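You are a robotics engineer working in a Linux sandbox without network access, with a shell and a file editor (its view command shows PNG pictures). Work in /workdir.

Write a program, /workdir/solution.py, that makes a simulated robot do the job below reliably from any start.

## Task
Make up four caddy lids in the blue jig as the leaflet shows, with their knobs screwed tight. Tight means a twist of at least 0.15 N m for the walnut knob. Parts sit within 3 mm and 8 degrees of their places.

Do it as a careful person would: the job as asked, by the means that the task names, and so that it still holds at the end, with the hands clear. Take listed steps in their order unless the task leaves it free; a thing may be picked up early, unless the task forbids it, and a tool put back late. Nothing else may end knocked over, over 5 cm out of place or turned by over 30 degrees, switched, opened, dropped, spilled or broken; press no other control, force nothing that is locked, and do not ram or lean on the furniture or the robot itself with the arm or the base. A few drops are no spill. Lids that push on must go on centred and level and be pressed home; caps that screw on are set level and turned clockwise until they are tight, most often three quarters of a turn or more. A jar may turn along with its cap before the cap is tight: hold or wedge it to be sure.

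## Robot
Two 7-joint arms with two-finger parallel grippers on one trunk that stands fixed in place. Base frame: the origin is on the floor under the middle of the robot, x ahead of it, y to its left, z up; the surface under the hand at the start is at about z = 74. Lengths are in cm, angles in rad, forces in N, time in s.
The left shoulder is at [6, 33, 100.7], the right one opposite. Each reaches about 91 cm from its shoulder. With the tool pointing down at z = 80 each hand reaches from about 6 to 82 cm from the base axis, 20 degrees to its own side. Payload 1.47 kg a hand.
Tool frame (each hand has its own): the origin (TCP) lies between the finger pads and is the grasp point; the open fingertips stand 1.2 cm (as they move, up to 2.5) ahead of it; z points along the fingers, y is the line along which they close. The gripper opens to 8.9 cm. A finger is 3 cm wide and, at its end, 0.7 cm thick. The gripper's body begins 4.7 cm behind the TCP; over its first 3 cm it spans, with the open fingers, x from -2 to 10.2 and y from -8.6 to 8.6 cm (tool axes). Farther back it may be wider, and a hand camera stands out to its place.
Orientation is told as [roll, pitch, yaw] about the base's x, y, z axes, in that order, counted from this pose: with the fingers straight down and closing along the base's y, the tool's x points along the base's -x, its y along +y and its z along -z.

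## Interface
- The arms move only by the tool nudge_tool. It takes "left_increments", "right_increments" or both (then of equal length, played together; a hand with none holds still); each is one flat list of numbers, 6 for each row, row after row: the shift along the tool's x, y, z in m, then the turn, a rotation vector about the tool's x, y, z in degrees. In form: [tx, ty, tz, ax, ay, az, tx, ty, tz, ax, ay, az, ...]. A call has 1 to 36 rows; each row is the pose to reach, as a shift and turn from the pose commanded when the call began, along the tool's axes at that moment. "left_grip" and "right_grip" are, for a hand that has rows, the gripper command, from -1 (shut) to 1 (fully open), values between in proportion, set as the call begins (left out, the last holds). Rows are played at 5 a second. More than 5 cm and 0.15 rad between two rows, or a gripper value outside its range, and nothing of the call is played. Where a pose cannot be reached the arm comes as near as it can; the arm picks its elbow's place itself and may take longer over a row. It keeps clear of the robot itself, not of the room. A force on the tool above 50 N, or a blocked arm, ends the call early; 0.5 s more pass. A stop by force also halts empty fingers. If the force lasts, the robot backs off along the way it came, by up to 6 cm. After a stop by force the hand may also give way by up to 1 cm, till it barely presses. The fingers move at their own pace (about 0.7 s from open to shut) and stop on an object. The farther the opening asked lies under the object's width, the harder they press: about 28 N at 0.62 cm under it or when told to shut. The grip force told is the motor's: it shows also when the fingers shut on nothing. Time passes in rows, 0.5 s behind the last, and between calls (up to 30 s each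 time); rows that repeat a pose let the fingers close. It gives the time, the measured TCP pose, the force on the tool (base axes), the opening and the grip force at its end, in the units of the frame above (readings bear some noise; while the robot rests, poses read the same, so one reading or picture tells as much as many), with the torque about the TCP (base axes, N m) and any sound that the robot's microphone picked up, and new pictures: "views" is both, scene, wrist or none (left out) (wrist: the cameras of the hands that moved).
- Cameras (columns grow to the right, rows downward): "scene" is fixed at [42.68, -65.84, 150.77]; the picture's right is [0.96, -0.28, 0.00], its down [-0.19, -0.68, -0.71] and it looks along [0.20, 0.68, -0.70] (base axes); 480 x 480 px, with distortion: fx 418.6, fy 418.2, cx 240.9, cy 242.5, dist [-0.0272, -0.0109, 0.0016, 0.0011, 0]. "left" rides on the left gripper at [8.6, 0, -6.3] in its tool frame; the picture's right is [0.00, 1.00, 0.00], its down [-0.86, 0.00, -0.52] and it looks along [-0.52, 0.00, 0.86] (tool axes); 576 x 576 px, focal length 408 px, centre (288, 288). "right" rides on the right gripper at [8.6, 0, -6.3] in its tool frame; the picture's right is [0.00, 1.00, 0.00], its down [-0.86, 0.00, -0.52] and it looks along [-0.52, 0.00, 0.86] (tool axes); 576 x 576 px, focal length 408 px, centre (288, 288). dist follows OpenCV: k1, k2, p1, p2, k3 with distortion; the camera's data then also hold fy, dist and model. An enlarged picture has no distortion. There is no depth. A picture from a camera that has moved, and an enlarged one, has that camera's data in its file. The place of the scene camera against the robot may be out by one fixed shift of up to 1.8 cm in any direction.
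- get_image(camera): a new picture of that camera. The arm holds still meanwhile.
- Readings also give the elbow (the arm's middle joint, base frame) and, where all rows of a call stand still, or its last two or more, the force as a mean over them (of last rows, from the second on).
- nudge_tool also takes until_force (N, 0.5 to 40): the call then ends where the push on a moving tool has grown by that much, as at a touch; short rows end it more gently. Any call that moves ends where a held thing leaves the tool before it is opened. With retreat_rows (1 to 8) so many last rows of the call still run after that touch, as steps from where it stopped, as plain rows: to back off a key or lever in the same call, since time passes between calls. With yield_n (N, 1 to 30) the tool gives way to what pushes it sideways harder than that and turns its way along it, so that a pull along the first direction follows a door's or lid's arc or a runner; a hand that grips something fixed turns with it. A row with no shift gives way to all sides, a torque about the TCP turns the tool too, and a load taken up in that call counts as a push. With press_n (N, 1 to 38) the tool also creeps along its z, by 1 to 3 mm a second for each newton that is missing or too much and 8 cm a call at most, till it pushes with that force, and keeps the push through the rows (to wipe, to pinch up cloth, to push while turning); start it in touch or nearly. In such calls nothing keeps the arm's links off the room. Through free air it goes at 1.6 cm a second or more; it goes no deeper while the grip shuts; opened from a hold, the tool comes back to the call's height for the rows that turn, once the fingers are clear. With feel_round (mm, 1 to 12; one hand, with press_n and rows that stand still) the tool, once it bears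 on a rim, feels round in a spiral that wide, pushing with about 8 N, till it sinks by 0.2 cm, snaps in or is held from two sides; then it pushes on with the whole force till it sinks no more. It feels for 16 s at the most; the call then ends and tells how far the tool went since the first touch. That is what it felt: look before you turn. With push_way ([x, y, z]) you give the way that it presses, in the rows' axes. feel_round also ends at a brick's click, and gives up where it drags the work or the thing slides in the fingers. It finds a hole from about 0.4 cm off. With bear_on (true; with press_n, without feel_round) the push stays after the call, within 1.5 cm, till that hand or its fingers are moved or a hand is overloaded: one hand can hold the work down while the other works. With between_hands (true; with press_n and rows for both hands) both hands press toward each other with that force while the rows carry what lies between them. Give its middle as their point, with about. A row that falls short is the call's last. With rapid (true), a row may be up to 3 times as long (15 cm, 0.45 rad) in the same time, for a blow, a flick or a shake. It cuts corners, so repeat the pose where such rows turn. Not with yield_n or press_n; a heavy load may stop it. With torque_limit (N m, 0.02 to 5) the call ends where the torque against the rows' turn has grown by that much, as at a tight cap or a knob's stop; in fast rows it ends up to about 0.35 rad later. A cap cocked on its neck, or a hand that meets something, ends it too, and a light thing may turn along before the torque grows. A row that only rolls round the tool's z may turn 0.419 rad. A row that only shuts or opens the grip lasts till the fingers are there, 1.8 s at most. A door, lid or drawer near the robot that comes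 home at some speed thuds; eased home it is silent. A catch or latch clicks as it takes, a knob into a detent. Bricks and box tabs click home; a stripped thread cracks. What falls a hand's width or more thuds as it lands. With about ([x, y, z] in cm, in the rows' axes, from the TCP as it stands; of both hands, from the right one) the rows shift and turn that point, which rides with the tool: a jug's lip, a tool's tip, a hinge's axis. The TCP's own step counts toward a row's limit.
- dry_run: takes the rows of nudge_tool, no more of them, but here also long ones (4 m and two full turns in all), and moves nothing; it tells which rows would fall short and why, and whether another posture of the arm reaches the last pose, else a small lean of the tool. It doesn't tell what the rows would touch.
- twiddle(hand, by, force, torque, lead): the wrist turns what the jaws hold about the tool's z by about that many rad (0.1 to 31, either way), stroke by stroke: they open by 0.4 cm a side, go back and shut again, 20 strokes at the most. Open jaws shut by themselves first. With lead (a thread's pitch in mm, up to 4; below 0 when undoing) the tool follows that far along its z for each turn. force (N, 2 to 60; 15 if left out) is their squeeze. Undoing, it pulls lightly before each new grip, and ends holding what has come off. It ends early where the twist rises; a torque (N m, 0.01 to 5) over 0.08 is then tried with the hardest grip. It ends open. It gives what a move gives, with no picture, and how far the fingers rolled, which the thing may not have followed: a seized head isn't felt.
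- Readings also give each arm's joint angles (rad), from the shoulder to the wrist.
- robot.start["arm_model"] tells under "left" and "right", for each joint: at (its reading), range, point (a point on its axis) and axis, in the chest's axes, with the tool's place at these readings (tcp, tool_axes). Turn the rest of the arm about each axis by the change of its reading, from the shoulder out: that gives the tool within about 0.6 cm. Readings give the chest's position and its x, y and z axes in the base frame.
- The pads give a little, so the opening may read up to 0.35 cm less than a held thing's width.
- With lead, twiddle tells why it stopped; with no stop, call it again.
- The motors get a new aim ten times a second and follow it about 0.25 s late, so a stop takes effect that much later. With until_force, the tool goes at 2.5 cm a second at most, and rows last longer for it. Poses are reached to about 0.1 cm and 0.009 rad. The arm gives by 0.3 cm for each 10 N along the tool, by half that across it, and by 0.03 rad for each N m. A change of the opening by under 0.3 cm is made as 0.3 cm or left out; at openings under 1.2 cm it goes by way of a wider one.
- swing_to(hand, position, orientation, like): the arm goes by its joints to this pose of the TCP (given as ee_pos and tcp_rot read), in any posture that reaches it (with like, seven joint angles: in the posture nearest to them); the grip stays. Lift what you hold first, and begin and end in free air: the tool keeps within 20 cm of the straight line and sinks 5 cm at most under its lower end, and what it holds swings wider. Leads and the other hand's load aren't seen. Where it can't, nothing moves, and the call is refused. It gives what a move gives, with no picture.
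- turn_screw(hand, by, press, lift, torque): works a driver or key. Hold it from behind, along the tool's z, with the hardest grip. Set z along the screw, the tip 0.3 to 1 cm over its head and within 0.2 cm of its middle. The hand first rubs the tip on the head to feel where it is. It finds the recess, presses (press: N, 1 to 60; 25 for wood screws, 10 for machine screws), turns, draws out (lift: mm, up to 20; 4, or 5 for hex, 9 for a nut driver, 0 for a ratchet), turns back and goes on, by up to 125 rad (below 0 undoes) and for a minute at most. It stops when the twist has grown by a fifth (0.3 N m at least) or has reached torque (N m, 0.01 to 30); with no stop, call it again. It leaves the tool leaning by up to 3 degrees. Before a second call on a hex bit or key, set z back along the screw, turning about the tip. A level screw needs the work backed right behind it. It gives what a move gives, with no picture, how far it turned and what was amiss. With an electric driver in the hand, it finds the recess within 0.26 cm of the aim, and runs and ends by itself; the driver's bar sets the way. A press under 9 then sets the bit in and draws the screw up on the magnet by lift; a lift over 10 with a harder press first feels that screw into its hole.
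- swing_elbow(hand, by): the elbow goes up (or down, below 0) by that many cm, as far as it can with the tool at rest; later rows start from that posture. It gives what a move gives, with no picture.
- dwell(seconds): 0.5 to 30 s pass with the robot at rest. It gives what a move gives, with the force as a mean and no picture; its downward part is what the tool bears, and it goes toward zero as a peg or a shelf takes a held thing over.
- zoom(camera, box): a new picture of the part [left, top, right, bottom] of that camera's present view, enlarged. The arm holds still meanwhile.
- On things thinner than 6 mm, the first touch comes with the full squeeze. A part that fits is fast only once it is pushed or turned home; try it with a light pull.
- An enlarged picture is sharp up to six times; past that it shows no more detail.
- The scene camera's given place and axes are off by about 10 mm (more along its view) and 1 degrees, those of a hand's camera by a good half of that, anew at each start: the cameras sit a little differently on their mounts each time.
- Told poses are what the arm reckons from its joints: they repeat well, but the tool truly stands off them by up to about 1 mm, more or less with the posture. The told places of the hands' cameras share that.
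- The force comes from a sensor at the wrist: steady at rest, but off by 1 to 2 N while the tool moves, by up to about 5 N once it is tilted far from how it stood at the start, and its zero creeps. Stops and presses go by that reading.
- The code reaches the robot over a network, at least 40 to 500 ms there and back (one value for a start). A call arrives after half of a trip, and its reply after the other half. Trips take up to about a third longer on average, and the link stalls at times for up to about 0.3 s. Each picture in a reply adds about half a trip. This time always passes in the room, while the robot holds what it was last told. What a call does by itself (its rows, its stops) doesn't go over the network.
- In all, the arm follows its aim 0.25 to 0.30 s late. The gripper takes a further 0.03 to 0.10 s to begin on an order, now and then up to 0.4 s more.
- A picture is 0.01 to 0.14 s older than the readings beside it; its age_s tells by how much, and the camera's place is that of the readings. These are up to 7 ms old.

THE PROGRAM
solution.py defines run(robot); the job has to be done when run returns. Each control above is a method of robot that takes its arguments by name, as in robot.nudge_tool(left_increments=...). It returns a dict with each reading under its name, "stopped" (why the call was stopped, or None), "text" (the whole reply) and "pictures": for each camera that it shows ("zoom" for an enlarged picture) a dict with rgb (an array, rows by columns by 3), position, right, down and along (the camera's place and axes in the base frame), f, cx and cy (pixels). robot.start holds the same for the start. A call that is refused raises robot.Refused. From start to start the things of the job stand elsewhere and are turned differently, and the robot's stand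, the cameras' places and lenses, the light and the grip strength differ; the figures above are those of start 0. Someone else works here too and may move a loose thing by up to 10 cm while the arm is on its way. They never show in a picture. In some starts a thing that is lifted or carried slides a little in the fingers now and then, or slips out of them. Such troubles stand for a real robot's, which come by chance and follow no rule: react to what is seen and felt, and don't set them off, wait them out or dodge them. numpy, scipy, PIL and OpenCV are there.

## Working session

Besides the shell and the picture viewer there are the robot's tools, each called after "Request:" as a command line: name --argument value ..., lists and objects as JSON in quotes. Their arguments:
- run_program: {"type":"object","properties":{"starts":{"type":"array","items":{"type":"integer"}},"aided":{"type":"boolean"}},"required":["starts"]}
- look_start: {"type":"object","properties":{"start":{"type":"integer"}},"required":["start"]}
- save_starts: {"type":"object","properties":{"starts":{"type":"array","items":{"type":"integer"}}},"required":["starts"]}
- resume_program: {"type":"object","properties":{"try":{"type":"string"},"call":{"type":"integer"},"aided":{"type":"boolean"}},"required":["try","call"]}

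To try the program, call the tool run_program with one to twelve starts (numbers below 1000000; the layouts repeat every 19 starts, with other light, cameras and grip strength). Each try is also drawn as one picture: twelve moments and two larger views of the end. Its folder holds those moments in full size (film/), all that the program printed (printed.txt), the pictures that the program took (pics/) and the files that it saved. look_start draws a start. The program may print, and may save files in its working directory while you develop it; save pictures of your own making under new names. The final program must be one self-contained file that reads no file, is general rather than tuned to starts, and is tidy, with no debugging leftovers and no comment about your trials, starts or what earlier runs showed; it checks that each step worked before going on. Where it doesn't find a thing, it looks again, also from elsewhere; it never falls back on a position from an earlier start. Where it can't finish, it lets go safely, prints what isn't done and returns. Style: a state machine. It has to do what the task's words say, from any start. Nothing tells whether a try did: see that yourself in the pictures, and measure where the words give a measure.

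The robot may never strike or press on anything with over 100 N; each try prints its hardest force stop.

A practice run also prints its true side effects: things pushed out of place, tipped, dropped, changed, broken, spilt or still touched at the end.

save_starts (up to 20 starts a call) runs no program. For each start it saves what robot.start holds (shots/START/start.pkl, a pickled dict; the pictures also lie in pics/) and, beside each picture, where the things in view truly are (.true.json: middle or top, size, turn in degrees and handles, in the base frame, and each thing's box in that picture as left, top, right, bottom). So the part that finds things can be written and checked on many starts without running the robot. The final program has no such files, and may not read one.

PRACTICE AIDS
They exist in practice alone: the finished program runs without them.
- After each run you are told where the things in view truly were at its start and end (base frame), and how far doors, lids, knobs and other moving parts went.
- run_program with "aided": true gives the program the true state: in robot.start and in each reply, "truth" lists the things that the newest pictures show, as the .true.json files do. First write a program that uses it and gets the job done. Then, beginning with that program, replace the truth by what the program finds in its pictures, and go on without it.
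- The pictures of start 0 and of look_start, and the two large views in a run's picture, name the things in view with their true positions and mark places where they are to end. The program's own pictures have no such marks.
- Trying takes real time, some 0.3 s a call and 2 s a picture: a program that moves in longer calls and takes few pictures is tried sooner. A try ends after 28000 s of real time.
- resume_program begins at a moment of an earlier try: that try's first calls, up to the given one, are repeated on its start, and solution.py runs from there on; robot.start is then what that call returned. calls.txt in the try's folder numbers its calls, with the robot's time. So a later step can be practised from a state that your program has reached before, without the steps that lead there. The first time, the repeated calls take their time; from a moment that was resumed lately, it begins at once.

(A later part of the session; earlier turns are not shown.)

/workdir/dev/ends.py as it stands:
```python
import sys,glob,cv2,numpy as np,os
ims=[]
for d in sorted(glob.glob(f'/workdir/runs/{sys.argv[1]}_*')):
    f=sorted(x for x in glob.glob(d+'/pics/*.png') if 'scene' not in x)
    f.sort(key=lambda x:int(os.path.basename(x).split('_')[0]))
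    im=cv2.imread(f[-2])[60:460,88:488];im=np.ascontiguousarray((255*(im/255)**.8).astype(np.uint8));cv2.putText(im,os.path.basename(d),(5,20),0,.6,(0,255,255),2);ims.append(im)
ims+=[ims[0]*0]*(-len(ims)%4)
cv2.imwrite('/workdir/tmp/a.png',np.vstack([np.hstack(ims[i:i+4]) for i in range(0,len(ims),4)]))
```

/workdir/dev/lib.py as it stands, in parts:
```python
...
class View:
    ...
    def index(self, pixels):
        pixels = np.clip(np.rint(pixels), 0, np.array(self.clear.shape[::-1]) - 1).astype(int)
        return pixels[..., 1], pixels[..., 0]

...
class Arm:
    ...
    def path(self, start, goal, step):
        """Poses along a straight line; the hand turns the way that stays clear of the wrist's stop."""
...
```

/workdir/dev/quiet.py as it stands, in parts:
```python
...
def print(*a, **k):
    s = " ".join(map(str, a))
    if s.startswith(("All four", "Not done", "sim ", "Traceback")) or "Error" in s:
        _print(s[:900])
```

Request:
run_program --starts '[2012,2013,2014,2015,2016,2017,2018,2019,2020,2021,2022,2023]'

```text
start 2012: the program ran to its end; ended at 931 s after 502 calls; force stops 0; side effects: none; picture: runs/024_start2012/film.png
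truly, at the start (base frame, cm): lid core middle [52.8, 24.6, 75.8], turned -168.0 degrees; lid seal middle [63.6, 30.1, 75.7], turned -84.0 degrees; bamboo top middle [54.8, -27.7, 74.6], turned -64.0 degrees; lid core middle [48.4, 36.8, 75.8], turned 117.0 degrees; lid seal middle [64.6, 21.2, 75.7], turned -84.0 degrees; bamboo top middle [44.7, -40.8, 74.6], turned 33.0 degrees; lid core middle [74.5, 41.2, 75.8], turned 20.0 degrees; lid seal middle [71.6, 31.0, 75.7], turned -84.0 degrees; bamboo top middle [44.9, 2.8, 74.6], turned 79.0 degrees; lid core middle [51.5, 49.9, 75.8], turned -104.0 degrees; lid seal middle [72.6, 22.1, 75.7], turned -84.0 degrees; bamboo top middle [77.4, -20.6, 74.6], turned 3.0 degrees; walnut knob middle [76.6, 8.7, 75.3], turned 161.0 degrees; walnut knob middle [63.2, -17.4, 75.3], turned -143.0 degrees; walnut knob middle [66.1, -33.7, 75.3], turned 168.0 degrees; walnut knob middle [63.8, -23.6, 75.3], turned 110.0 degrees
truly, at the end (base frame, cm): lid core middle [67.8, 5.8, 76.6], turned 179.0 degrees; lid seal middle [67.8, 5.8, 76.4], turned -91.0 degrees; bamboo top middle [58.2, 5.8, 77.3], turned -93.0 degrees; lid core middle [58.2, 5.8, 76.6], turned 89.0 degrees; bamboo top middle [58.2, -3.8, 77.3], turned -2.0 degrees; lid core middle [67.8, -3.8, 76.6], turned -1.0 degrees; bamboo top middle [67.8, 5.8, 77.3], turned 88.0 degrees; lid seal middle [67.8, -3.8, 76.4], turned -92.0 degrees; bamboo top middle [67.8, -3.8, 77.3], turned -2.0 degrees; walnut knob middle [67.8, 5.8, 79.2], turned 55.0 degrees; walnut knob middle [67.8, -3.8, 79.2], turned 17.0 degrees; walnut knob middle [58.2, -3.8, 79.2], turned -28.0 degrees; walnut knob middle [58.2, 5.8, 79.2], turned -94.0 degrees
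All four lids are made up and tight.
The knob of lid 1 bore 0.190 N m.
The knob of lid 2 bore 0.207 N m.
The knob of lid 3 bore 0.202 N m.
The knob of lid 4 bore 0.198 N m.

start 2013: the program ran to its end; ended at 871 s after 500 calls; force stops 0; side effects: none; picture: runs/024_start2013/film.png
truly, at the start (base frame, cm): lid core middle [37.4, 17.1, 75.8], turned -62.0 degrees; lid seal middle [49.5, 18.2, 75.7], turned -77.0 degrees; bamboo top middle [43.0, -41.1, 74.6], turned 71.0 degrees; lid core middle [71.0, -11.5, 75.8], turned 69.0 degrees; lid seal middle [51.5, 9.4, 75.7], turned -77.0 degrees; bamboo top middle [48.5, -55.6, 74.6], turned -18.0 degrees; lid core middle [43.5, 31.1, 75.8], turned 19.0 degrees; lid seal middle [57.3, 20.0, 75.7], turned -77.0 degrees; bamboo top middle [63.4, -35.4, 74.6], turned 116.0 degrees; lid core middle [59.2, 39.0, 75.8], turned 92.0 degrees; lid seal middle [59.3, 11.2, 75.7], turned -77.0 degrees; bamboo top middle [55.3, -44.7, 74.6], turned -69.0 degrees; walnut knob middle [36.9, -14.0, 75.3], turned -20.0 degrees; walnut knob middle [73.8, -49.0, 75.3], turned -127.0 degrees; walnut knob middle [72.2, -21.6, 75.3], turned -28.0 degrees; walnut knob middle [48.0, -25.1, 75.3], turned -121.0 degrees
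truly, at the end (base frame, cm): lid core middle [53.2, -13.8, 76.6], turned -91.0 degrees; lid seal middle [53.2, -4.2, 76.4], turned -92.0 degrees; bamboo top middle [53.2, -13.8, 77.3], turned 88.0 degrees; lid core middle [62.8, -13.8, 76.6], turned -1.0 degrees; lid seal middle [53.2, -13.8, 76.4], turned -91.0 degrees; bamboo top middle [53.2, -4.2, 77.3], turned -2.0 degrees; lid core middle [53.2, -4.2, 76.6], turned -1.0 degrees; lid seal middle [62.8, -4.2, 76.4], turned -91.0 degrees; bamboo top middle [62.8, -13.8, 77.3], turned 88.0 degrees; lid core middle [62.8, -4.2, 76.6], turned 90.0 degrees; lid seal middle [62.8, -13.8, 76.4], turned -92.0 degrees; bamboo top middle [62.8, -4.2, 77.3], turned -92.0 degrees; walnut knob middle [62.8, -4.2, 79.2], turned 145.0 degrees; walnut knob middle [53.2, -13.8, 79.2], turned 26.0 degrees; walnut knob middle [53.2, -4.2, 79.2], turned 136.0 degrees; walnut knob middle [62.8, -13.8, 79.2], turned 33.0 degrees
All four lids are made up and tight.
The knob of lid 1 bore 0.194 N m.
The knob of lid 2 bore 0.212 N m.
The knob of lid 3 bore 0.201 N m.
The knob of lid 4 bore 0.214 N m.

start 2014: the program ran to its end; ended at 1221 s after 589 calls; force stops 0; side effects: none; picture: runs/024_start2014/film.png
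truly, at the start (base frame, cm): lid core middle [52.9, 22.2, 75.8], turned -176.0 degrees; lid seal middle [75.1, 33.7, 75.7], turned -90.0 degrees; bamboo top middle [59.4, -38.1, 74.6], turned 140.0 degrees; lid core middle [54.7, 44.0, 75.8], turned 1.0 degrees; lid seal middle [75.1, 24.7, 75.7], turned -90.0 degrees; bamboo top middle [52.8, -17.7, 74.6], turned -12.0 degrees; lid core middle [60.2, 29.9, 75.8], turned -149.0 degrees; lid seal middle [83.1, 33.7, 75.7], turned -90.0 degrees; bamboo top middle [83.0, -2.9, 74.6], turned 124.0 degrees; lid core middle [61.7, 51.7, 75.8], turned 14.0 degrees; lid seal middle [83.1, 24.7, 75.7], turned -90.0 degrees; bamboo top middle [61.2, -18.2, 74.6], turned -87.0 degrees; walnut knob middle [54.9, -4.4, 75.3], turned -82.0 degrees; walnut knob middle [55.9, -9.9, 75.3], turned 105.0 degrees; walnut knob middle [92.5, -22.8, 75.3], turned -7.0 degrees; walnut knob middle [65.1, -10.1, 75.3], turned -163.0 degrees
truly, at the end (base frame, cm): lid core middle [63.2, 10.8, 76.6], turned 179.0 degrees; lid seal middle [63.2, 1.2, 76.4], turned -92.0 degrees; bamboo top middle [63.2, 1.2, 77.3], turned 178.0 degrees; lid core middle [72.8, 10.8, 76.6], turned -1.0 degrees; bamboo top middle [72.8, 10.8, 77.3], turned -2.0 degrees; lid core middle [63.2, 1.2, 76.6], turned 179.0 degrees; bamboo top middle [72.8, 1.2, 77.3], turned 88.0 degrees; lid core middle [72.8, 1.2, 76.6], turned -1.0 degrees; bamboo top middle [63.2, 10.8, 77.3], turned -92.0 degrees; walnut knob middle [63.2, 10.8, 79.2], turned 77.0 degrees; walnut knob middle [72.8, 10.8, 79.2], turned -92.0 degrees; walnut knob middle [72.8, 1.2, 79.2], turned 162.0 degrees; walnut knob middle [63.2, 1.2, 79.2], turned 0.0 degrees
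All four lids are made up and tight.
The knob of lid 1 bore 0.198 N m.
The knob of lid 2 bore 0.196 N m.
The knob of lid 3 bore 0.197 N m.
The knob of lid 4 bore 0.190 N m.

start 2015: the program ran to its end; ended at 800 s after 479 calls; force stops 0; side effects: none; picture: runs/024_start2015/film.png
truly, at the start (base frame, cm): lid core middle [44.5, 4.9, 75.8], turned -179.0 degrees; lid seal middle [56.6, 30.3, 75.7], turned -88.0 degrees; bamboo top middle [77.2, 2.6, 74.6], turned 99.0 degrees; lid core middle [75.4, 15.3, 75.8], turned 48.0 degrees; lid seal middle [56.9, 21.4, 75.7], turned -88.0 degrees; bamboo top middle [65.5, -18.4, 74.6], turned 53.0 degrees; lid core middle [72.8, 41.7, 75.8], turned -12.0 degrees; lid seal middle [64.6, 30.6, 75.7], turned -88.0 degrees; bamboo top middle [80.5, -25.9, 74.6], turned -74.0 degrees; lid core middle [44.0, 16.9, 75.8], turned 147.0 degrees; lid seal middle [64.9, 21.6, 75.7], turned -88.0 degrees; bamboo top middle [52.8, -20.1, 74.6], turned -141.0 degrees; walnut knob middle [45.0, -4.7, 75.3], turned -71.0 degrees; walnut knob middle [49.8, 10.7, 75.3], turned 105.0 degrees; walnut knob middle [48.1, -27.3, 75.3], turned -108.0 degrees; walnut knob middle [64.0, -31.4, 75.3], turned -66.0 degrees
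truly, at the end (base frame, cm): lid core middle [58.2, 5.8, 76.6], turned 180.0 degrees; bamboo top middle [67.8, 5.7, 77.3], turned 88.0 degrees; lid core middle [67.8, -3.8, 76.6], turned 0.0 degrees; bamboo top middle [58.2, 5.8, 77.3], turned 88.0 degrees; lid core middle [67.8, 5.8, 76.6], turned -1.0 degrees; bamboo top middle [67.8, -3.8, 77.3], turned -92.0 degrees; lid core middle [58.2, -3.8, 76.6], turned 180.0 degrees; bamboo top middle [58.3, -3.8, 77.3], turned 179.0 degrees; walnut knob middle [67.8, -3.8, 79.2], turned 89.0 degrees; walnut knob middle [67.8, 5.8, 79.2], turned -97.0 degrees; walnut knob middle [58.2, 5.8, 79.2], turned 51.0 degrees; walnut knob middle [58.2, -3.8, 79.2], turned 96.0 degrees; seal board middle [60.7, 26.0, 74.7], turned -88.0 degrees
All four lids are made up and tight.
The knob of lid 1 bore 0.197 N m.
The knob of lid 2 bore 0.194 N m.
The knob of lid 3 bore 0.191 N m.
The knob of lid 4 bore 0.209 N m.

start 2016: the program ran to its end; ended at 978 s after 512 calls; force stops 0; side effects: none; picture: runs/024_start2016/film.png
truly, at the start (base frame, cm): lid core middle [49.8, -0.8, 75.8], turned -163.0 degrees; lid seal middle [66.4, 24.6, 75.7], turned -88.0 degrees; bamboo top middle [76.2, -43.0, 74.6], turned -133.0 degrees; lid core middle [60.6, 35.5, 75.8], turned 93.0 degrees; lid seal middle [66.7, 15.6, 75.7], turned -88.0 degrees; bamboo top middle [48.2, -27.5, 74.6], turned -53.0 degrees; lid core middle [49.2, 12.2, 75.8], turned 51.0 degrees; lid seal middle [74.4, 24.8, 75.7], turned -88.0 degrees; bamboo top middle [51.1, -37.6, 74.6], turned -108.0 degrees; lid core middle [70.2, 35.1, 75.8], turned 150.0 degrees; lid seal middle [74.7, 15.8, 75.7], turned -88.0 degrees;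 bamboo top middle [60.0, -44.1, 74.6], turned 13.0 degrees; walnut knob middle [76.4, -10.0, 75.3], turned -56.0 degrees; walnut knob middle [72.8, -18.2, 75.3], turned 44.0 degrees; walnut knob middle [49.8, -15.2, 75.3], turned 92.0 degrees; walnut knob middle [62.7, -29.3, 75.3], turned 40.0 degrees
truly, at the end (base frame, cm): lid core middle [67.8, -8.8, 76.6], turned 179.0 degrees; lid seal middle [67.8, 0.8, 76.4], turned -93.0 degrees; bamboo top middle [67.8, 0.8, 77.3], turned -93.0 degrees; lid core middle [67.8, 0.8, 76.6], turned 89.0 degrees; lid seal middle [58.2, 0.8, 76.4], turned -92.0 degrees; bamboo top middle [67.8, -8.9, 77.3], turned -92.0 degrees; lid core middle [58.2, 0.8, 76.6], turned 89.0 degrees; lid seal middle [58.2, -8.9, 76.4], turned -91.0 degrees; bamboo top middle [58.2, 0.8, 77.3], turned -92.0 degrees; lid core middle [58.2, -8.8, 76.6], turned 180.0 degrees; lid seal middle [67.8, -8.8, 76.4], turned -91.0 degrees; bamboo top middle [58.2, -8.9, 77.3], turned -1.0 degrees; walnut knob middle [67.8, 0.8, 79.2], turned 161.0 degrees; walnut knob middle [58.2, -8.8, 79.2], turned -153.0 degrees; walnut knob middle [58.2, 0.8, 79.2], turned -110.0 degrees; walnut knob middle [67.8, -8.8, 79.2], turned -161.0 degrees
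All four lids are made up and tight.
The knob of lid 1 bore 0.198 N m.
The knob of lid 2 bore 0.202 N m.
The knob of lid 3 bore 0.213 N m.
The knob of lid 4 bore 0.194 N m.

start 2017: the program ran to its end; ended at 1345 s after 652 calls; force stops 0; side effects: none; picture: runs/024_start2017/film.png
truly, at the start (base frame, cm): lid core middle [47.9, 3.0, 75.8], turned -135.0 degrees; lid seal middle [64.1, 33.2, 75.7], turned -92.0 degrees; bamboo top middle [82.0, -30.2, 74.6], turned -172.0 degrees; lid core middle [62.6, 45.0, 75.8], turned 101.0 degrees; lid seal middle [63.7, 24.2, 75.7], turned -92.0 degrees; bamboo top middle [44.8, -21.4, 74.6], turned 120.0 degrees; lid core middle [45.5, 20.9, 75.8], turned -144.0 degrees; lid seal middle [72.0, 32.9, 75.7], turned -92.0 degrees; bamboo top middle [62.9, -41.8, 74.6], turned 91.0 degrees; lid core middle [51.1, 35.1, 75.8], turned -10.0 degrees; lid seal middle [71.7, 23.9, 75.7], turned -92.0 degrees; bamboo top middle [69.5, -19.1, 74.6], turned -123.0 degrees; walnut knob middle [55.0, 21.9, 75.3], turned -165.0 degrees; walnut knob middle [53.0, -19.0, 75.3], turned -36.0 degrees; walnut knob middle [70.1, -32.6, 75.3], turned 36.0 degrees; walnut knob middle [77.9, -15.9, 75.3], turned -175.0 degrees
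truly, at the end (base frame, cm): lid core middle [67.8, -3.8, 76.6], turned -90.0 degrees; lid seal middle [58.2, 5.8, 76.4], turned -90.0 degrees; bamboo top middle [67.8, 5.9, 77.3], turned 179.0 degrees; lid core middle [67.8, 5.8, 76.6], turned 90.0 degrees; bamboo top middle [58.3, -3.9, 77.3], turned 89.0 degrees; lid core middle [58.2, 5.8, 76.6], turned 180.0 degrees; bamboo top middle [67.9, -3.8, 77.3], turned 89.0 degrees; lid core middle [58.2, -3.8, 76.6], turned 0.0 degrees; bamboo top middle [58.2, 5.7, 77.3], turned -92.0 degrees; walnut knob middle [67.8, 5.8, 79.2], turned 0.0 degrees; walnut knob middle [67.8, -3.8, 79.2], turned 119.0 degrees; walnut knob middle [58.2, -3.8, 79.2], turned -24.0 degrees; walnut knob middle [58.2, 5.8, 79.2], turned 44.0 degrees
take: the core is not in the left hand
carry: the right hand was stopped in row 6 (right hand): the held thing left the tool; the commanded pose is now the measured one
carry: the right hand was stopped in row 11 (right hand): the held thing left the tool; the commanded pose is now the measured one
All four lids are made up and tight.
The knob of lid 1 bore 0.195 N m.
The knob of lid 2 bore 0.196 N m.
The knob of lid 3 bore 0.192 N m.
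The knob of lid 4 bore 0.195 N m.

start 2018: the program ran to its end; ended at 905 s after 512 calls; force stops 0; side effects: none; picture: runs/024_start2018/film.png
truly, at the start (base frame, cm): lid core middle [37.7, 26.1, 75.8], turned -20.0 degrees; lid seal middle [54.2, 34.9, 75.7], turned -96.0 degrees; bamboo top middle [51.6, -12.3, 74.6], turned -83.0 degrees; lid core middle [73.6, 13.6, 75.8], turned -152.0 degrees; lid seal middle [53.3, 25.9, 75.7], turned -96.0 degrees; bamboo top middle [43.2, 3.2, 74.6], turned -171.0 degrees; lid core middle [72.7, 26.8, 75.8], turned 83.0 degrees; lid seal middle [62.1, 34.1, 75.7], turned -96.0 degrees; bamboo top middle [40.3, -10.0, 74.6], turned -38.0 degrees; lid core middle [53.4, 44.4, 75.8], turned 162.0 degrees; lid seal middle [61.2, 25.1, 75.7], turned -96.0 degrees; bamboo top middle [64.1, -16.1, 74.6], turned 103.0 degrees; walnut knob middle [70.3, 2.4, 75.3], turned 59.0 degrees; walnut knob middle [74.3, -18.0, 75.3], turned -179.0 degrees; walnut knob middle [45.1, 10.3, 75.3], turned 16.0 degrees; walnut knob middle [53.3, -32.0, 75.3], turned -83.0 degrees
truly, at the end (base frame, cm): lid core middle [53.2, 10.8, 76.6], turned 0.0 degrees; bamboo top middle [62.8, 1.2, 77.3], turned -91.0 degrees; lid core middle [62.8, 10.8, 76.6], turned 179.0 degrees; bamboo top middle [62.8, 10.8, 77.3], turned 178.0 degrees; lid core middle [62.9, 1.2, 76.6], turned 90.0 degrees; bamboo top middle [53.3, 10.8, 77.3], turned -2.0 degrees; lid core middle [53.2, 1.2, 76.6], turned 179.0 degrees; bamboo top middle [53.2, 1.2, 77.3], turned 88.0 degrees; walnut knob middle [53.2, 10.8, 79.2], turned -113.0 degrees; walnut knob middle [53.2, 1.2, 79.2], turned -22.0 degrees; walnut knob middle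 [62.8, 10.8, 79.2], turned -149.0 degrees; walnut knob middle [62.9, 1.2, 79.2], turned 78.0 degrees; seal board middle [57.7, 30.0, 74.7], turned -96.0 degrees
take: the top is not in the left hand
All four lids are made up and tight.
The knob of lid 1 bore 0.195 N m.
The knob of lid 2 bore 0.194 N m.
The knob of lid 3 bore 0.193 N m.
The knob of lid 4 bore 0.209 N m.

start 2019: the program ran to its end; ended at 1071 s after 614 calls; force stops 0; side effects: none; picture: runs/024_start2019/film.png
truly, at the start (base frame, cm): lid core middle [31.9, -5.0, 75.8], turned 73.0 degrees; lid seal middle [51.5, 25.7, 75.7], turned -96.0 degrees; bamboo top middle [63.2, -6.8, 74.6], turned 63.0 degrees; lid core middle [29.0, 8.2, 75.8], turned -69.0 degrees; lid seal middle [50.6, 16.8, 75.7], turned -96.0 degrees; bamboo top middle [50.0, -24.8, 74.6], turned -96.0 degrees; lid seal middle [59.4, 25.0, 75.7], turned -96.0 degrees; bamboo top middle [63.3, -22.9, 74.6], turned 78.0 degrees; lid core middle [51.1, 39.4, 75.8], turned 18.0 degrees; lid seal middle [58.5, 16.0, 75.7], turned -96.0 degrees; bamboo top middle [39.1, -26.2, 74.6], turned 147.0 degrees; walnut knob middle [51.3, -42.7, 75.3], turned -64.0 degrees; walnut knob middle [35.5, -38.1, 75.3], turned 176.0 degrees; walnut knob middle [35.4, -17.3, 75.3], turned -67.0 degrees; walnut knob middle [77.8, -27.0, 75.3], turned 155.0 degrees; seal board middle [55.0, 20.9, 74.7], turned -96.0 degrees
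truly, at the end (base frame, cm): lid core middle [43.2, -8.8, 76.6], turned 90.0 degrees; bamboo top middle [43.2, 0.8, 77.3], turned 88.0 degrees; lid core middle [52.8, 0.8, 76.6], turned -91.0 degrees; lid seal middle [43.2, -8.8, 76.4], turned -91.0 degrees; bamboo top middle [43.3, -8.8, 77.3], turned -91.0 degrees; lid core middle [43.2, 0.8, 76.6], turned -91.0 degrees; lid seal middle [52.8, 0.8, 76.4], turned -91.0 degrees; bamboo top middle [52.8, 0.8, 77.3], turned 88.0 degrees; lid core middle [52.8, -8.8, 76.6], turned -1.0 degrees; lid seal middle [52.8, -8.8, 76.4], turned -91.0 degrees; walnut knob middle [52.8, 0.8, 79.2], turned -25.0 degrees; walnut knob middle [43.2, -8.8, 79.2], turned 91.0 degrees; walnut knob middle [43.2, 0.8, 79.2], turned -48.0 degrees; tea brick middle [44.0, 83.0, 74.9], turned -89.0 degrees; seal board middle [55.0, 20.9, 74.7], turned -96.0 degrees
carry: the right hand was stopped in row 11 (right hand): the held thing left the tool; the commanded pose is now the measured one
All four lids are made up and tight.
The knob of lid 1 bore 0.202 N m.
The knob of lid 2 bore 0.210 N m.
The knob of lid 3 bore 0.201 N m.
The knob of lid 4 bore 0.210 N m.

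start 2020: the program ran to its end; ended at 841 s after 495 calls; force stops 0; side effects: none; picture: runs/024_start2020/film.png
truly, at the start (base frame, cm): lid core middle [68.4, 42.3, 75.8], turned 70.0 degrees; lid seal middle [59.0, 28.2, 75.7], turned -89.0 degrees; bamboo top middle [51.2, -20.7, 74.6], turned 67.0 degrees; lid core middle [53.0, 38.8, 75.8], turned 92.0 degrees; lid seal middle [59.2, 19.2, 75.7], turned -89.0 degrees; bamboo top middle [40.9, -9.2, 74.6], turned 114.0 degrees; lid core middle [38.4, 29.7, 75.8], turned 113.0 degrees; lid seal middle [67.0, 28.4, 75.7], turned -89.0 degrees; bamboo top middle [68.5, -19.9, 74.6], turned 72.0 degrees; lid core middle [51.3, 48.2, 75.8], turned 104.0 degrees; lid seal middle [67.2, 19.4, 75.7], turned -89.0 degrees; bamboo top middle [57.0, -32.6, 74.6], turned 97.0 degrees; walnut knob middle [39.1, 6.5, 75.3], turned -30.0 degrees; walnut knob middle [75.5, -31.9, 75.3], turned -84.0 degrees; walnut knob middle [38.6, -36.5, 75.3], turned 111.0 degrees; walnut knob middle [61.0, -18.3, 75.3], turned 123.0 degrees
truly, at the end (base frame, cm): lid core middle [53.2, -3.8, 76.6], turned 89.0 degrees; lid seal middle [53.2, 5.8, 76.4], turned -92.0 degrees; bamboo top middle [62.8, 5.7, 77.3], turned 88.0 degrees; lid seal middle [53.2, -3.8, 76.4], turned -92.0 degrees; bamboo top middle [53.2, -3.8, 77.3], turned 88.0 degrees; bamboo top middle [53.2, 5.8, 77.3], turned 88.0 degrees; lid core middle [53.2, 5.8, 76.6], turned 89.0 degrees; bamboo top middle [62.8, -3.8, 77.3], turned 88.0 degrees; walnut knob middle [62.8, -3.8, 79.2], turned 132.0 degrees; walnut knob middle [53.2, -3.8, 79.2], turned 75.0 degrees; walnut knob middle [53.2, 5.8, 79.2], turned -87.0 degrees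; walnut knob middle [62.8, 5.8, 79.2], turned -82.0 degrees
All four lids are made up and tight.
The knob of lid 1 bore 0.199 N m.
The knob of lid 2 bore 0.206 N m.
The knob of lid 3 bore 0.198 N m.
The knob of lid 4 bore 0.197 N m.

start 2021: the program ran to its end; ended at 832 s after 492 calls; force stops 0; side effects: none; picture: runs/024_start2021/film.png
truly, at the start (base frame, cm): lid core middle [83.1, 16.9, 75.8], turned -20.0 degrees; lid seal middle [62.5, 20.6, 75.7], turned -82.0 degrees; bamboo top middle [79.2, -38.8, 74.6], turned -166.0 degrees; lid core middle [69.8, 33.0, 75.8], turned -40.0 degrees; lid seal middle [63.8, 11.7, 75.7], turned -82.0 degrees; bamboo top middle [77.6, -6.7, 74.6], turned -173.0 degrees; lid core middle [48.0, -9.0, 75.8], turned -52.0 degrees; lid seal middle [70.4, 21.8, 75.7], turned -82.0 degrees; bamboo top middle [77.9, 2.1, 74.6], turned 7.0 degrees; lid core middle [56.5, 33.6, 75.8], turned -153.0 degrees; lid seal middle [71.7, 12.8, 75.7], turned -82.0 degrees; bamboo top middle [56.7, -45.2, 74.6], turned -109.0 degrees; walnut knob middle [75.5, -30.3, 75.3], turned -45.0 degrees; walnut knob middle [47.1, -23.8, 75.3], turned 91.0 degrees; walnut knob middle [69.0, -33.1, 75.3], turned -93.0 degrees; seal board middle [67.1, 16.7, 74.7], turned -82.0 degrees
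truly, at the end (base frame, cm): lid core middle [67.8, -4.2, 76.6], turned -1.0 degrees; lid seal middle [58.3, -13.9, 76.4], turned -91.0 degrees; bamboo top middle [67.8, -4.2, 77.3], turned 177.0 degrees; lid core middle [58.2, -13.8, 76.6], turned 0.0 degrees; lid seal middle [67.8, -13.8, 76.4], turned -2.0 degrees; bamboo top middle [58.2, -13.9, 77.3], turned 179.0 degrees; lid core middle [67.8, -13.8, 76.6], turned -91.0 degrees; lid seal middle [67.8, -4.2, 76.4], turned -92.0 degrees; bamboo top middle [67.8, -13.8, 77.3], turned -3.0 degrees; lid core middle [58.2, -4.2, 76.6], turned 179.0 degrees; lid seal middle [58.2, -4.2, 76.4], turned -92.0 degrees; bamboo top middle [58.2, -4.2, 77.3], turned -92.0 degrees; walnut knob middle [67.8, -4.2, 79.2], turned 105.0 degrees; walnut knob middle [58.2, -4.2, 79.2], turned 113.0 degrees; walnut knob middle [58.2, -13.8, 79.2], turned -107.0 degrees; walnut knob middle [67.8, -13.8, 79.2], turned 65.0 degrees
All four lids are made up and tight.
The knob of lid 1 bore 0.192 N m.
The knob of lid 2 bore 0.194 N m.
The knob of lid 3 bore 0.197 N m.
The knob of lid 4 bore 0.196 N m.

start 2022: the program ran to its end; ended at 937 s after 502 calls; force stops 0; side effects: none; picture: runs/024_start2022/film.png
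truly, at the start (base frame, cm): lid core middle [43.6, 17.3, 75.8], turned -21.0 degrees; lid seal middle [57.9, 30.4, 75.7], turned -79.0 degrees; bamboo top middle [48.2, -22.4, 74.6], turned -19.0 degrees; lid core middle [40.1, 9.8, 75.8], turned 140.0 degrees; lid seal middle [59.6, 21.6, 75.7], turned -79.0 degrees; bamboo top middle [46.1, -32.1, 74.6], turned 67.0 degrees; lid core middle [45.3, 32.0, 75.8], turned 120.0 degrees; lid seal middle [65.8, 31.9, 75.7], turned -79.0 degrees; bamboo top middle [69.9, -13.4, 74.6], turned 20.0 degrees; lid core middle [50.0, 46.0, 75.8], turned -116.0 degrees; lid seal middle [67.5, 23.1, 75.7], turned -79.0 degrees; bamboo top middle [58.6, -26.5, 74.6], turned -160.0 degrees; walnut knob middle [75.5, -28.1, 75.3], turned -126.0 degrees; walnut knob middle [43.1, 1.7, 75.3], turned -154.0 degrees; walnut knob middle [55.1, -16.8, 75.3], turned 120.0 degrees; walnut knob middle [72.5, -23.1, 75.3], turned -166.0 degrees
truly, at the end (base frame, cm): lid core middle [62.8, -3.8, 76.6], turned -1.0 degrees; lid seal middle [53.3, -3.9, 76.4], turned -91.0 degrees; bamboo top middle [62.8, -3.8, 77.3], turned -2.0 degrees; lid core middle [62.8, 5.8, 76.6], turned 179.0 degrees; lid seal middle [62.8, -3.8, 76.4], turned -91.0 degrees; bamboo top middle [62.8, 5.8, 77.3], turned 88.0 degrees; lid core middle [53.2, 5.8, 76.6], turned 90.0 degrees; lid seal middle [53.2, 5.8, 76.4], turned -91.0 degrees; bamboo top middle [53.3, -3.9, 77.3], turned -1.0 degrees; lid core middle [53.2, -3.8, 76.6], turned -90.0 degrees; lid seal middle [62.8, 5.8, 76.4], turned -91.0 degrees; bamboo top middle [53.2, 5.8, 77.3], turned 179.0 degrees; walnut knob middle [62.8, -3.8, 79.2], turned 40.0 degrees; walnut knob middle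 [62.8, 5.8, 79.2], turned 7.0 degrees; walnut knob middle [53.2, -3.8, 79.2], turned -72.0 degrees; walnut knob middle [53.2, 5.8, 79.2], turned -6.0 degrees
All four lids are made up and tight.
The knob of lid 1 bore 0.197 N m.
The knob of lid 2 bore 0.192 N m.
The knob of lid 3 bore 0.212 N m.
The knob of lid 4 bore 0.199 N m.

start 2023: the program ran to its end; ended at 1070 s after 507 calls; force stops 0; side effects: none; picture: runs/024_start2023/film.png
truly, at the start (base frame, cm): lid core middle [33.0, 5.5, 75.8], turned -49.0 degrees; lid seal middle [54.4, 18.2, 75.7], turned -99.0 degrees; bamboo top middle [41.1, -32.7, 74.6], turned 131.0 degrees; lid core middle [48.5, 30.8, 75.8], turned 178.0 degrees; lid seal middle [52.9, 9.3, 75.7], turned -99.0 degrees; bamboo top middle [36.0, -14.1, 74.6], turned 171.0 degrees; lid core middle [70.5, 11.4, 75.8], turned -6.0 degrees; lid seal middle [62.3, 16.9, 75.7], turned -99.0 degrees; bamboo top middle [68.6, -11.3, 74.6], turned 120.0 degrees; lid core middle [39.7, 12.7, 75.8], turned -179.0 degrees; lid seal middle [60.8, 8.0, 75.7], turned -99.0 degrees; bamboo top middle [39.0, -50.3, 74.6], turned -52.0 degrees; walnut knob middle [66.4, -27.6, 75.3], turned 102.0 degrees; walnut knob middle [38.5, -3.5, 75.3], turned -18.0 degrees; walnut knob middle [62.8, -35.6, 75.3], turned -77.0 degrees; walnut knob middle [75.5, -32.2, 75.3], turned 18.0 degrees
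truly, at the end (base frame, cm): lid core middle [57.8, -4.2, 76.6], turned -91.0 degrees; lid seal middle [57.8, -13.8, 76.4], turned -92.0 degrees; bamboo top middle [57.8, -4.2, 77.3], turned 87.0 degrees; lid core middle [48.2, -13.8, 76.6], turned 179.0 degrees; lid seal middle [48.2, -13.8, 76.4], turned -93.0 degrees; bamboo top middle [48.2, -4.2, 77.3], turned 177.0 degrees; lid core middle [57.8, -13.8, 76.6], turned -1.0 degrees; lid seal middle [48.2, -4.2, 76.4], turned -92.0 degrees; bamboo top middle [57.8, -13.8, 77.3], turned 88.0 degrees; lid core middle [48.2, -4.2, 76.6], turned 179.0 degrees; lid seal middle [57.8, -4.2, 76.4], turned -92.0 degrees; bamboo top middle [48.2, -13.8, 77.3], turned -92.0 degrees; walnut knob middle [48.2, -13.8, 79.2], turned 170.0 degrees
All four lids are made up and tight.
The knob of lid 1 bore 0.197 N m.
The knob of lid 2 bore 0.227 N m.
The knob of lid 3 bore 0.193 N m.
The knob of lid 4 bore 0.218 N m.
```

```bash
cd /workdir; python dev/ends.py 024; cmp solution.py runs/024_start2012/solution.py && echo same; for r in 2017 2018; do echo $r; cat runs/024_start$r/printed.txt | head -4 | cut -c1-150; ls runs/024_start$r/pics/*.png | wc -l; done
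```

```text
same
2017
take: the core is not in the left hand
carry: the right hand was stopped in row 6 (right hand): the held thing left the tool; the commanded pose is now the measured one
carry: the right hand was stopped in row 11 (right hand): the held thing left the tool; the commanded pose is now the measured one
All four lids are made up and tight.
109
2018
take: the top is not in the left hand
All four lids are made up and tight.
The knob of lid 1 bore 0.195 N m.
The knob of lid 2 bore 0.194 N m.
83
```

View /workdir/tmp/a.png

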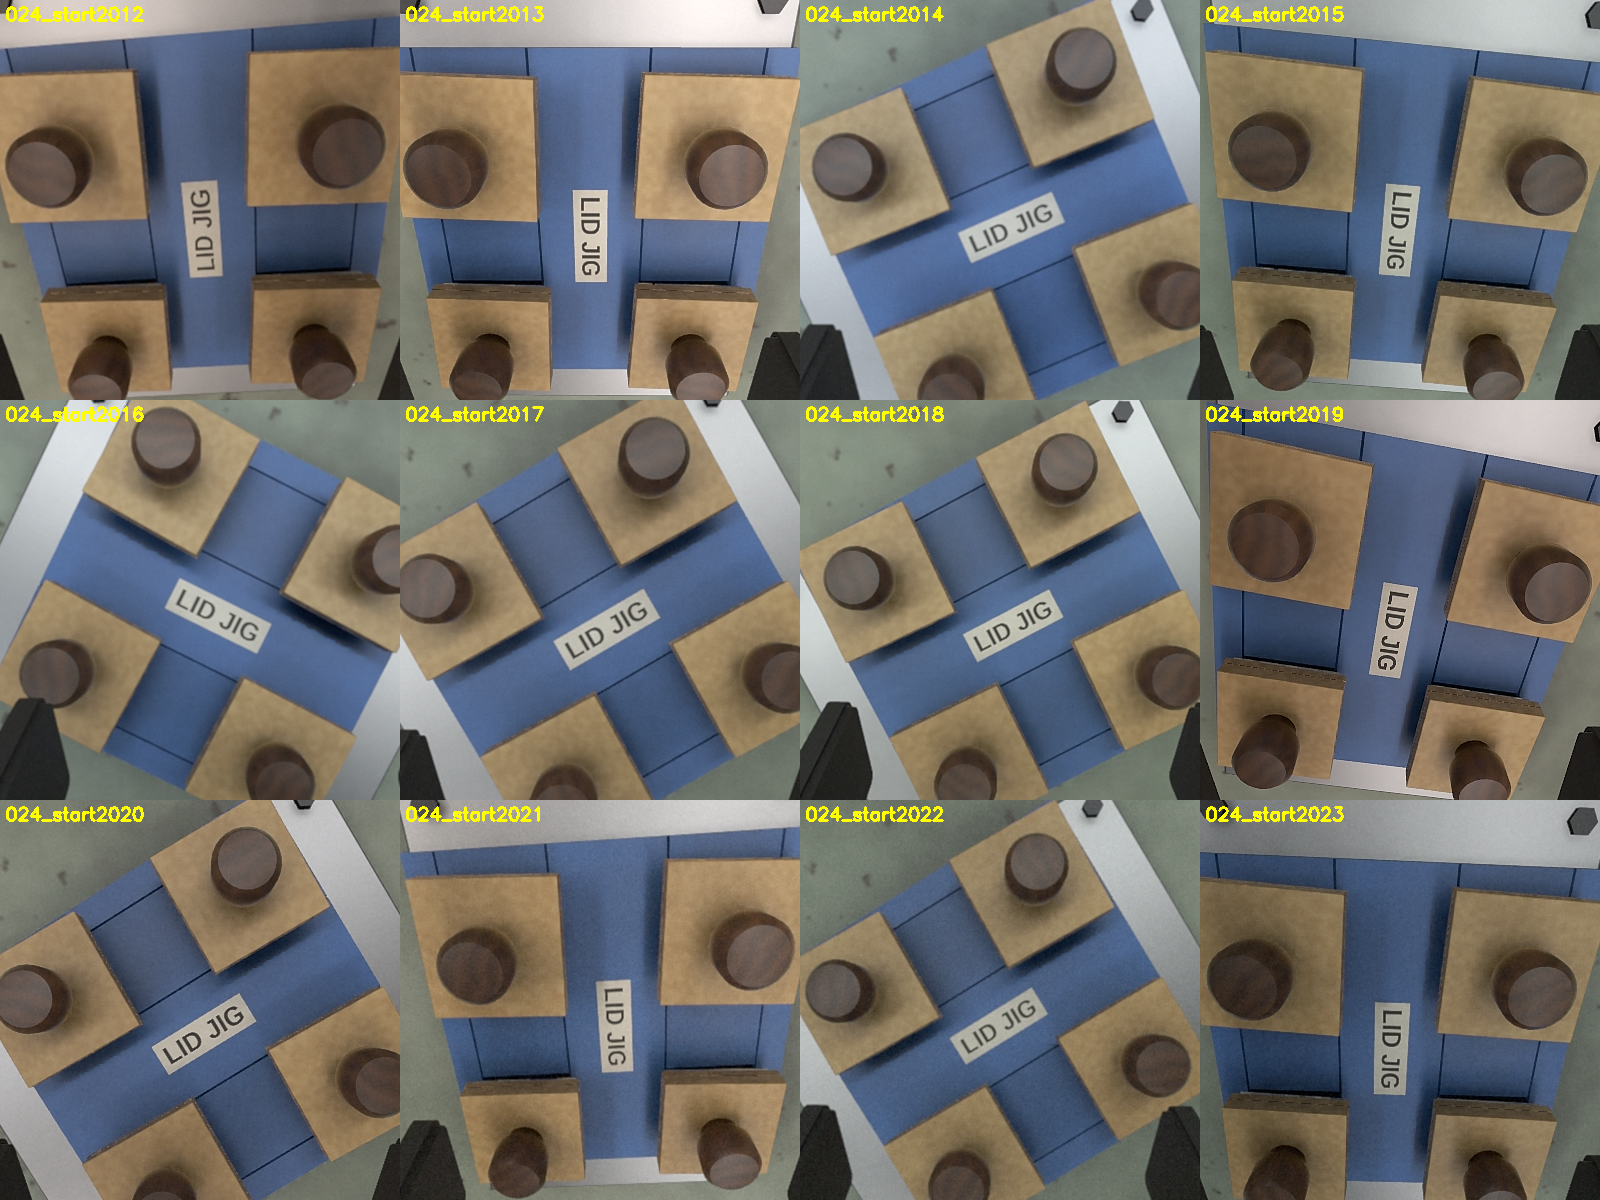

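```bash
cd /workdir; python - <<'EOF'
import glob,cv2,numpy as np,os
ims=[]
for d in sorted(glob.glob('runs/024_*')):
    f=sorted(glob.glob(d+'/film/*.png'))[-1]
    im=np.ascontiguousarray(cv2.imread(f)[:,120:520]);cv2.putText(im,d[-4:]+' '+os.path.basename(f),(5,390),0,.6,(0,255,255),2);ims.append(im)
cv2.imwrite('tmp/a.png',np.vstack([np.hstack(ims[i:i+4]) for i in range(0,12,4)]))
EOF
for r in 2017 2018; do awk '{print $1,$4}' runs/024_start$r/calls.txt | awk '$2=="get_image"{printf "%s ",$1}' | cut -c1-420; echo; done; ls runs/024_start2017/pics | grep png | sed -n '15,40p' | tr '\n' ' '
```

```text
8 11 14 17 20 26 29 34 37 40 43 46 52 55 58 65 70 73 81 84 87 90 93 100 106 109 116 121 126 133 138 143 150 155 158 165 170 173 180 185 188 195 201 206 217 220 223 226 229 236 241 244 251 257 263 266 273 278 281 288 293 296 303 308 312 354 357 368 371 374 377 383 386 389 392 395 404 412 415 418 421 433 443 446 449 452 455 462 467 471 473 513 516 523 528 532 577 582 589 594 599 638 641 644 647 650 

5 8 11 14 17 23 26 31 34 37 40 43 49 52 55 62 67 70 77 82 85 92 97 100 107 113 116 123 128 131 138 143 146 153 158 161 168 173 176 184 187 190 193 196 203 208 216 223 228 231 238 243 246 253 258 261 268 273 276 312 315 322 327 331 368 373 380 385 388 390 431 434 441 446 450 498 501 504 507 510 

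056_left.png 064_left.png 068_left.png 072_left.png 081_left.png 087_left.png 091_left.png 100_left.png 104_left.png 107_left.png 111_left.png 115_left.png 123_left.png 131_left.png 134_left.png 142_left.png 148_left.png 154_right.png 161_right.png 167_right.png 173_left.png 181_left.png 187_left.png 190_left.png 198_left.png 203_left.png 
```

View /workdir/tmp/a.png

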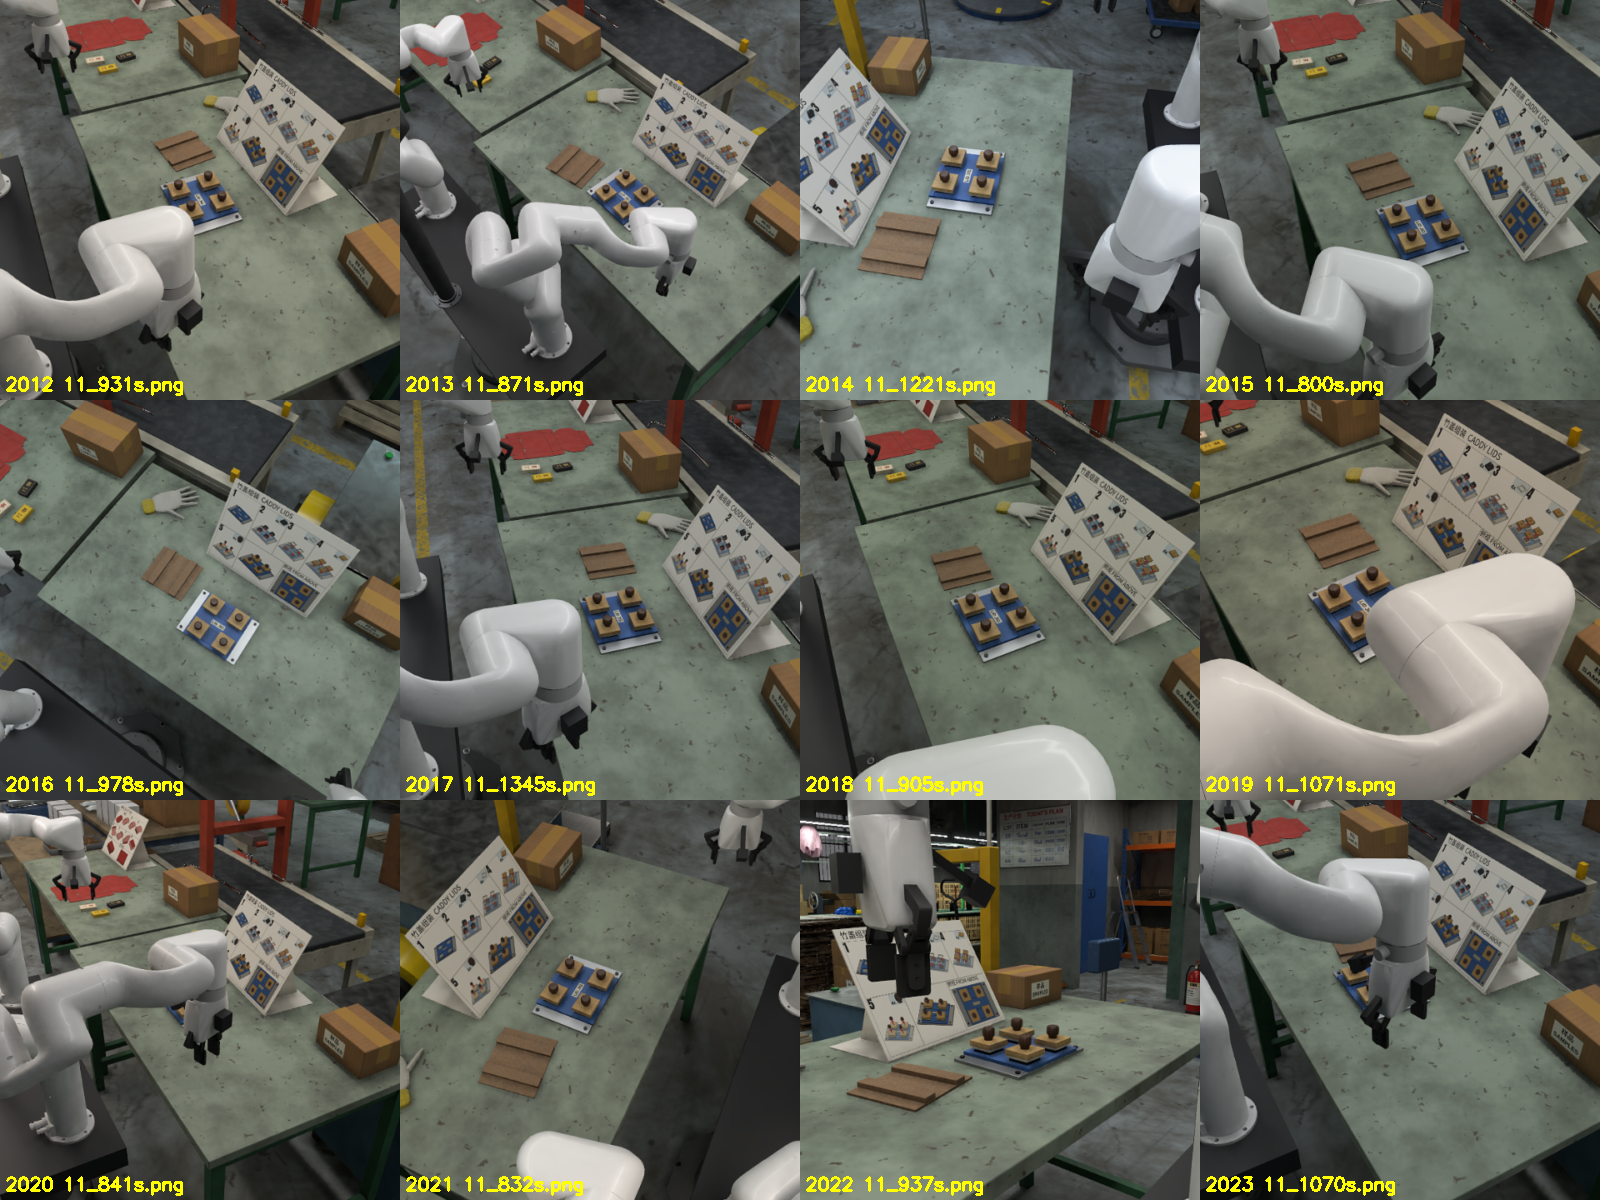

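```bash
cd /workdir; python - <<'EOF'
import glob,cv2,numpy as np,os
rows=[]
for r,c in(('2017',73),('2018',176)):
    d='runs/024_start'+r
    calls=[int(l.split()[0]) for l in open(d+'/calls.txt') if 'get_image' in l]
    f=sorted((x for x in glob.glob(d+'/pics/*.png') if not os.path.basename(x).startswith('000')),key=lambda x:int(os.path.basename(x).split('_')[0]))
    k=calls.index(c); print(len(calls),len(f))
    rows.append(np.hstack([cv2.resize(cv2.imread(f[j]),(330,330),interpolation=cv2.INTER_AREA) for j in (k,k+1,k+2)]))
cv2.imwrite('tmp/a.png',np.vstack(rows))
EOF
```

```text
106 106
80 80
```

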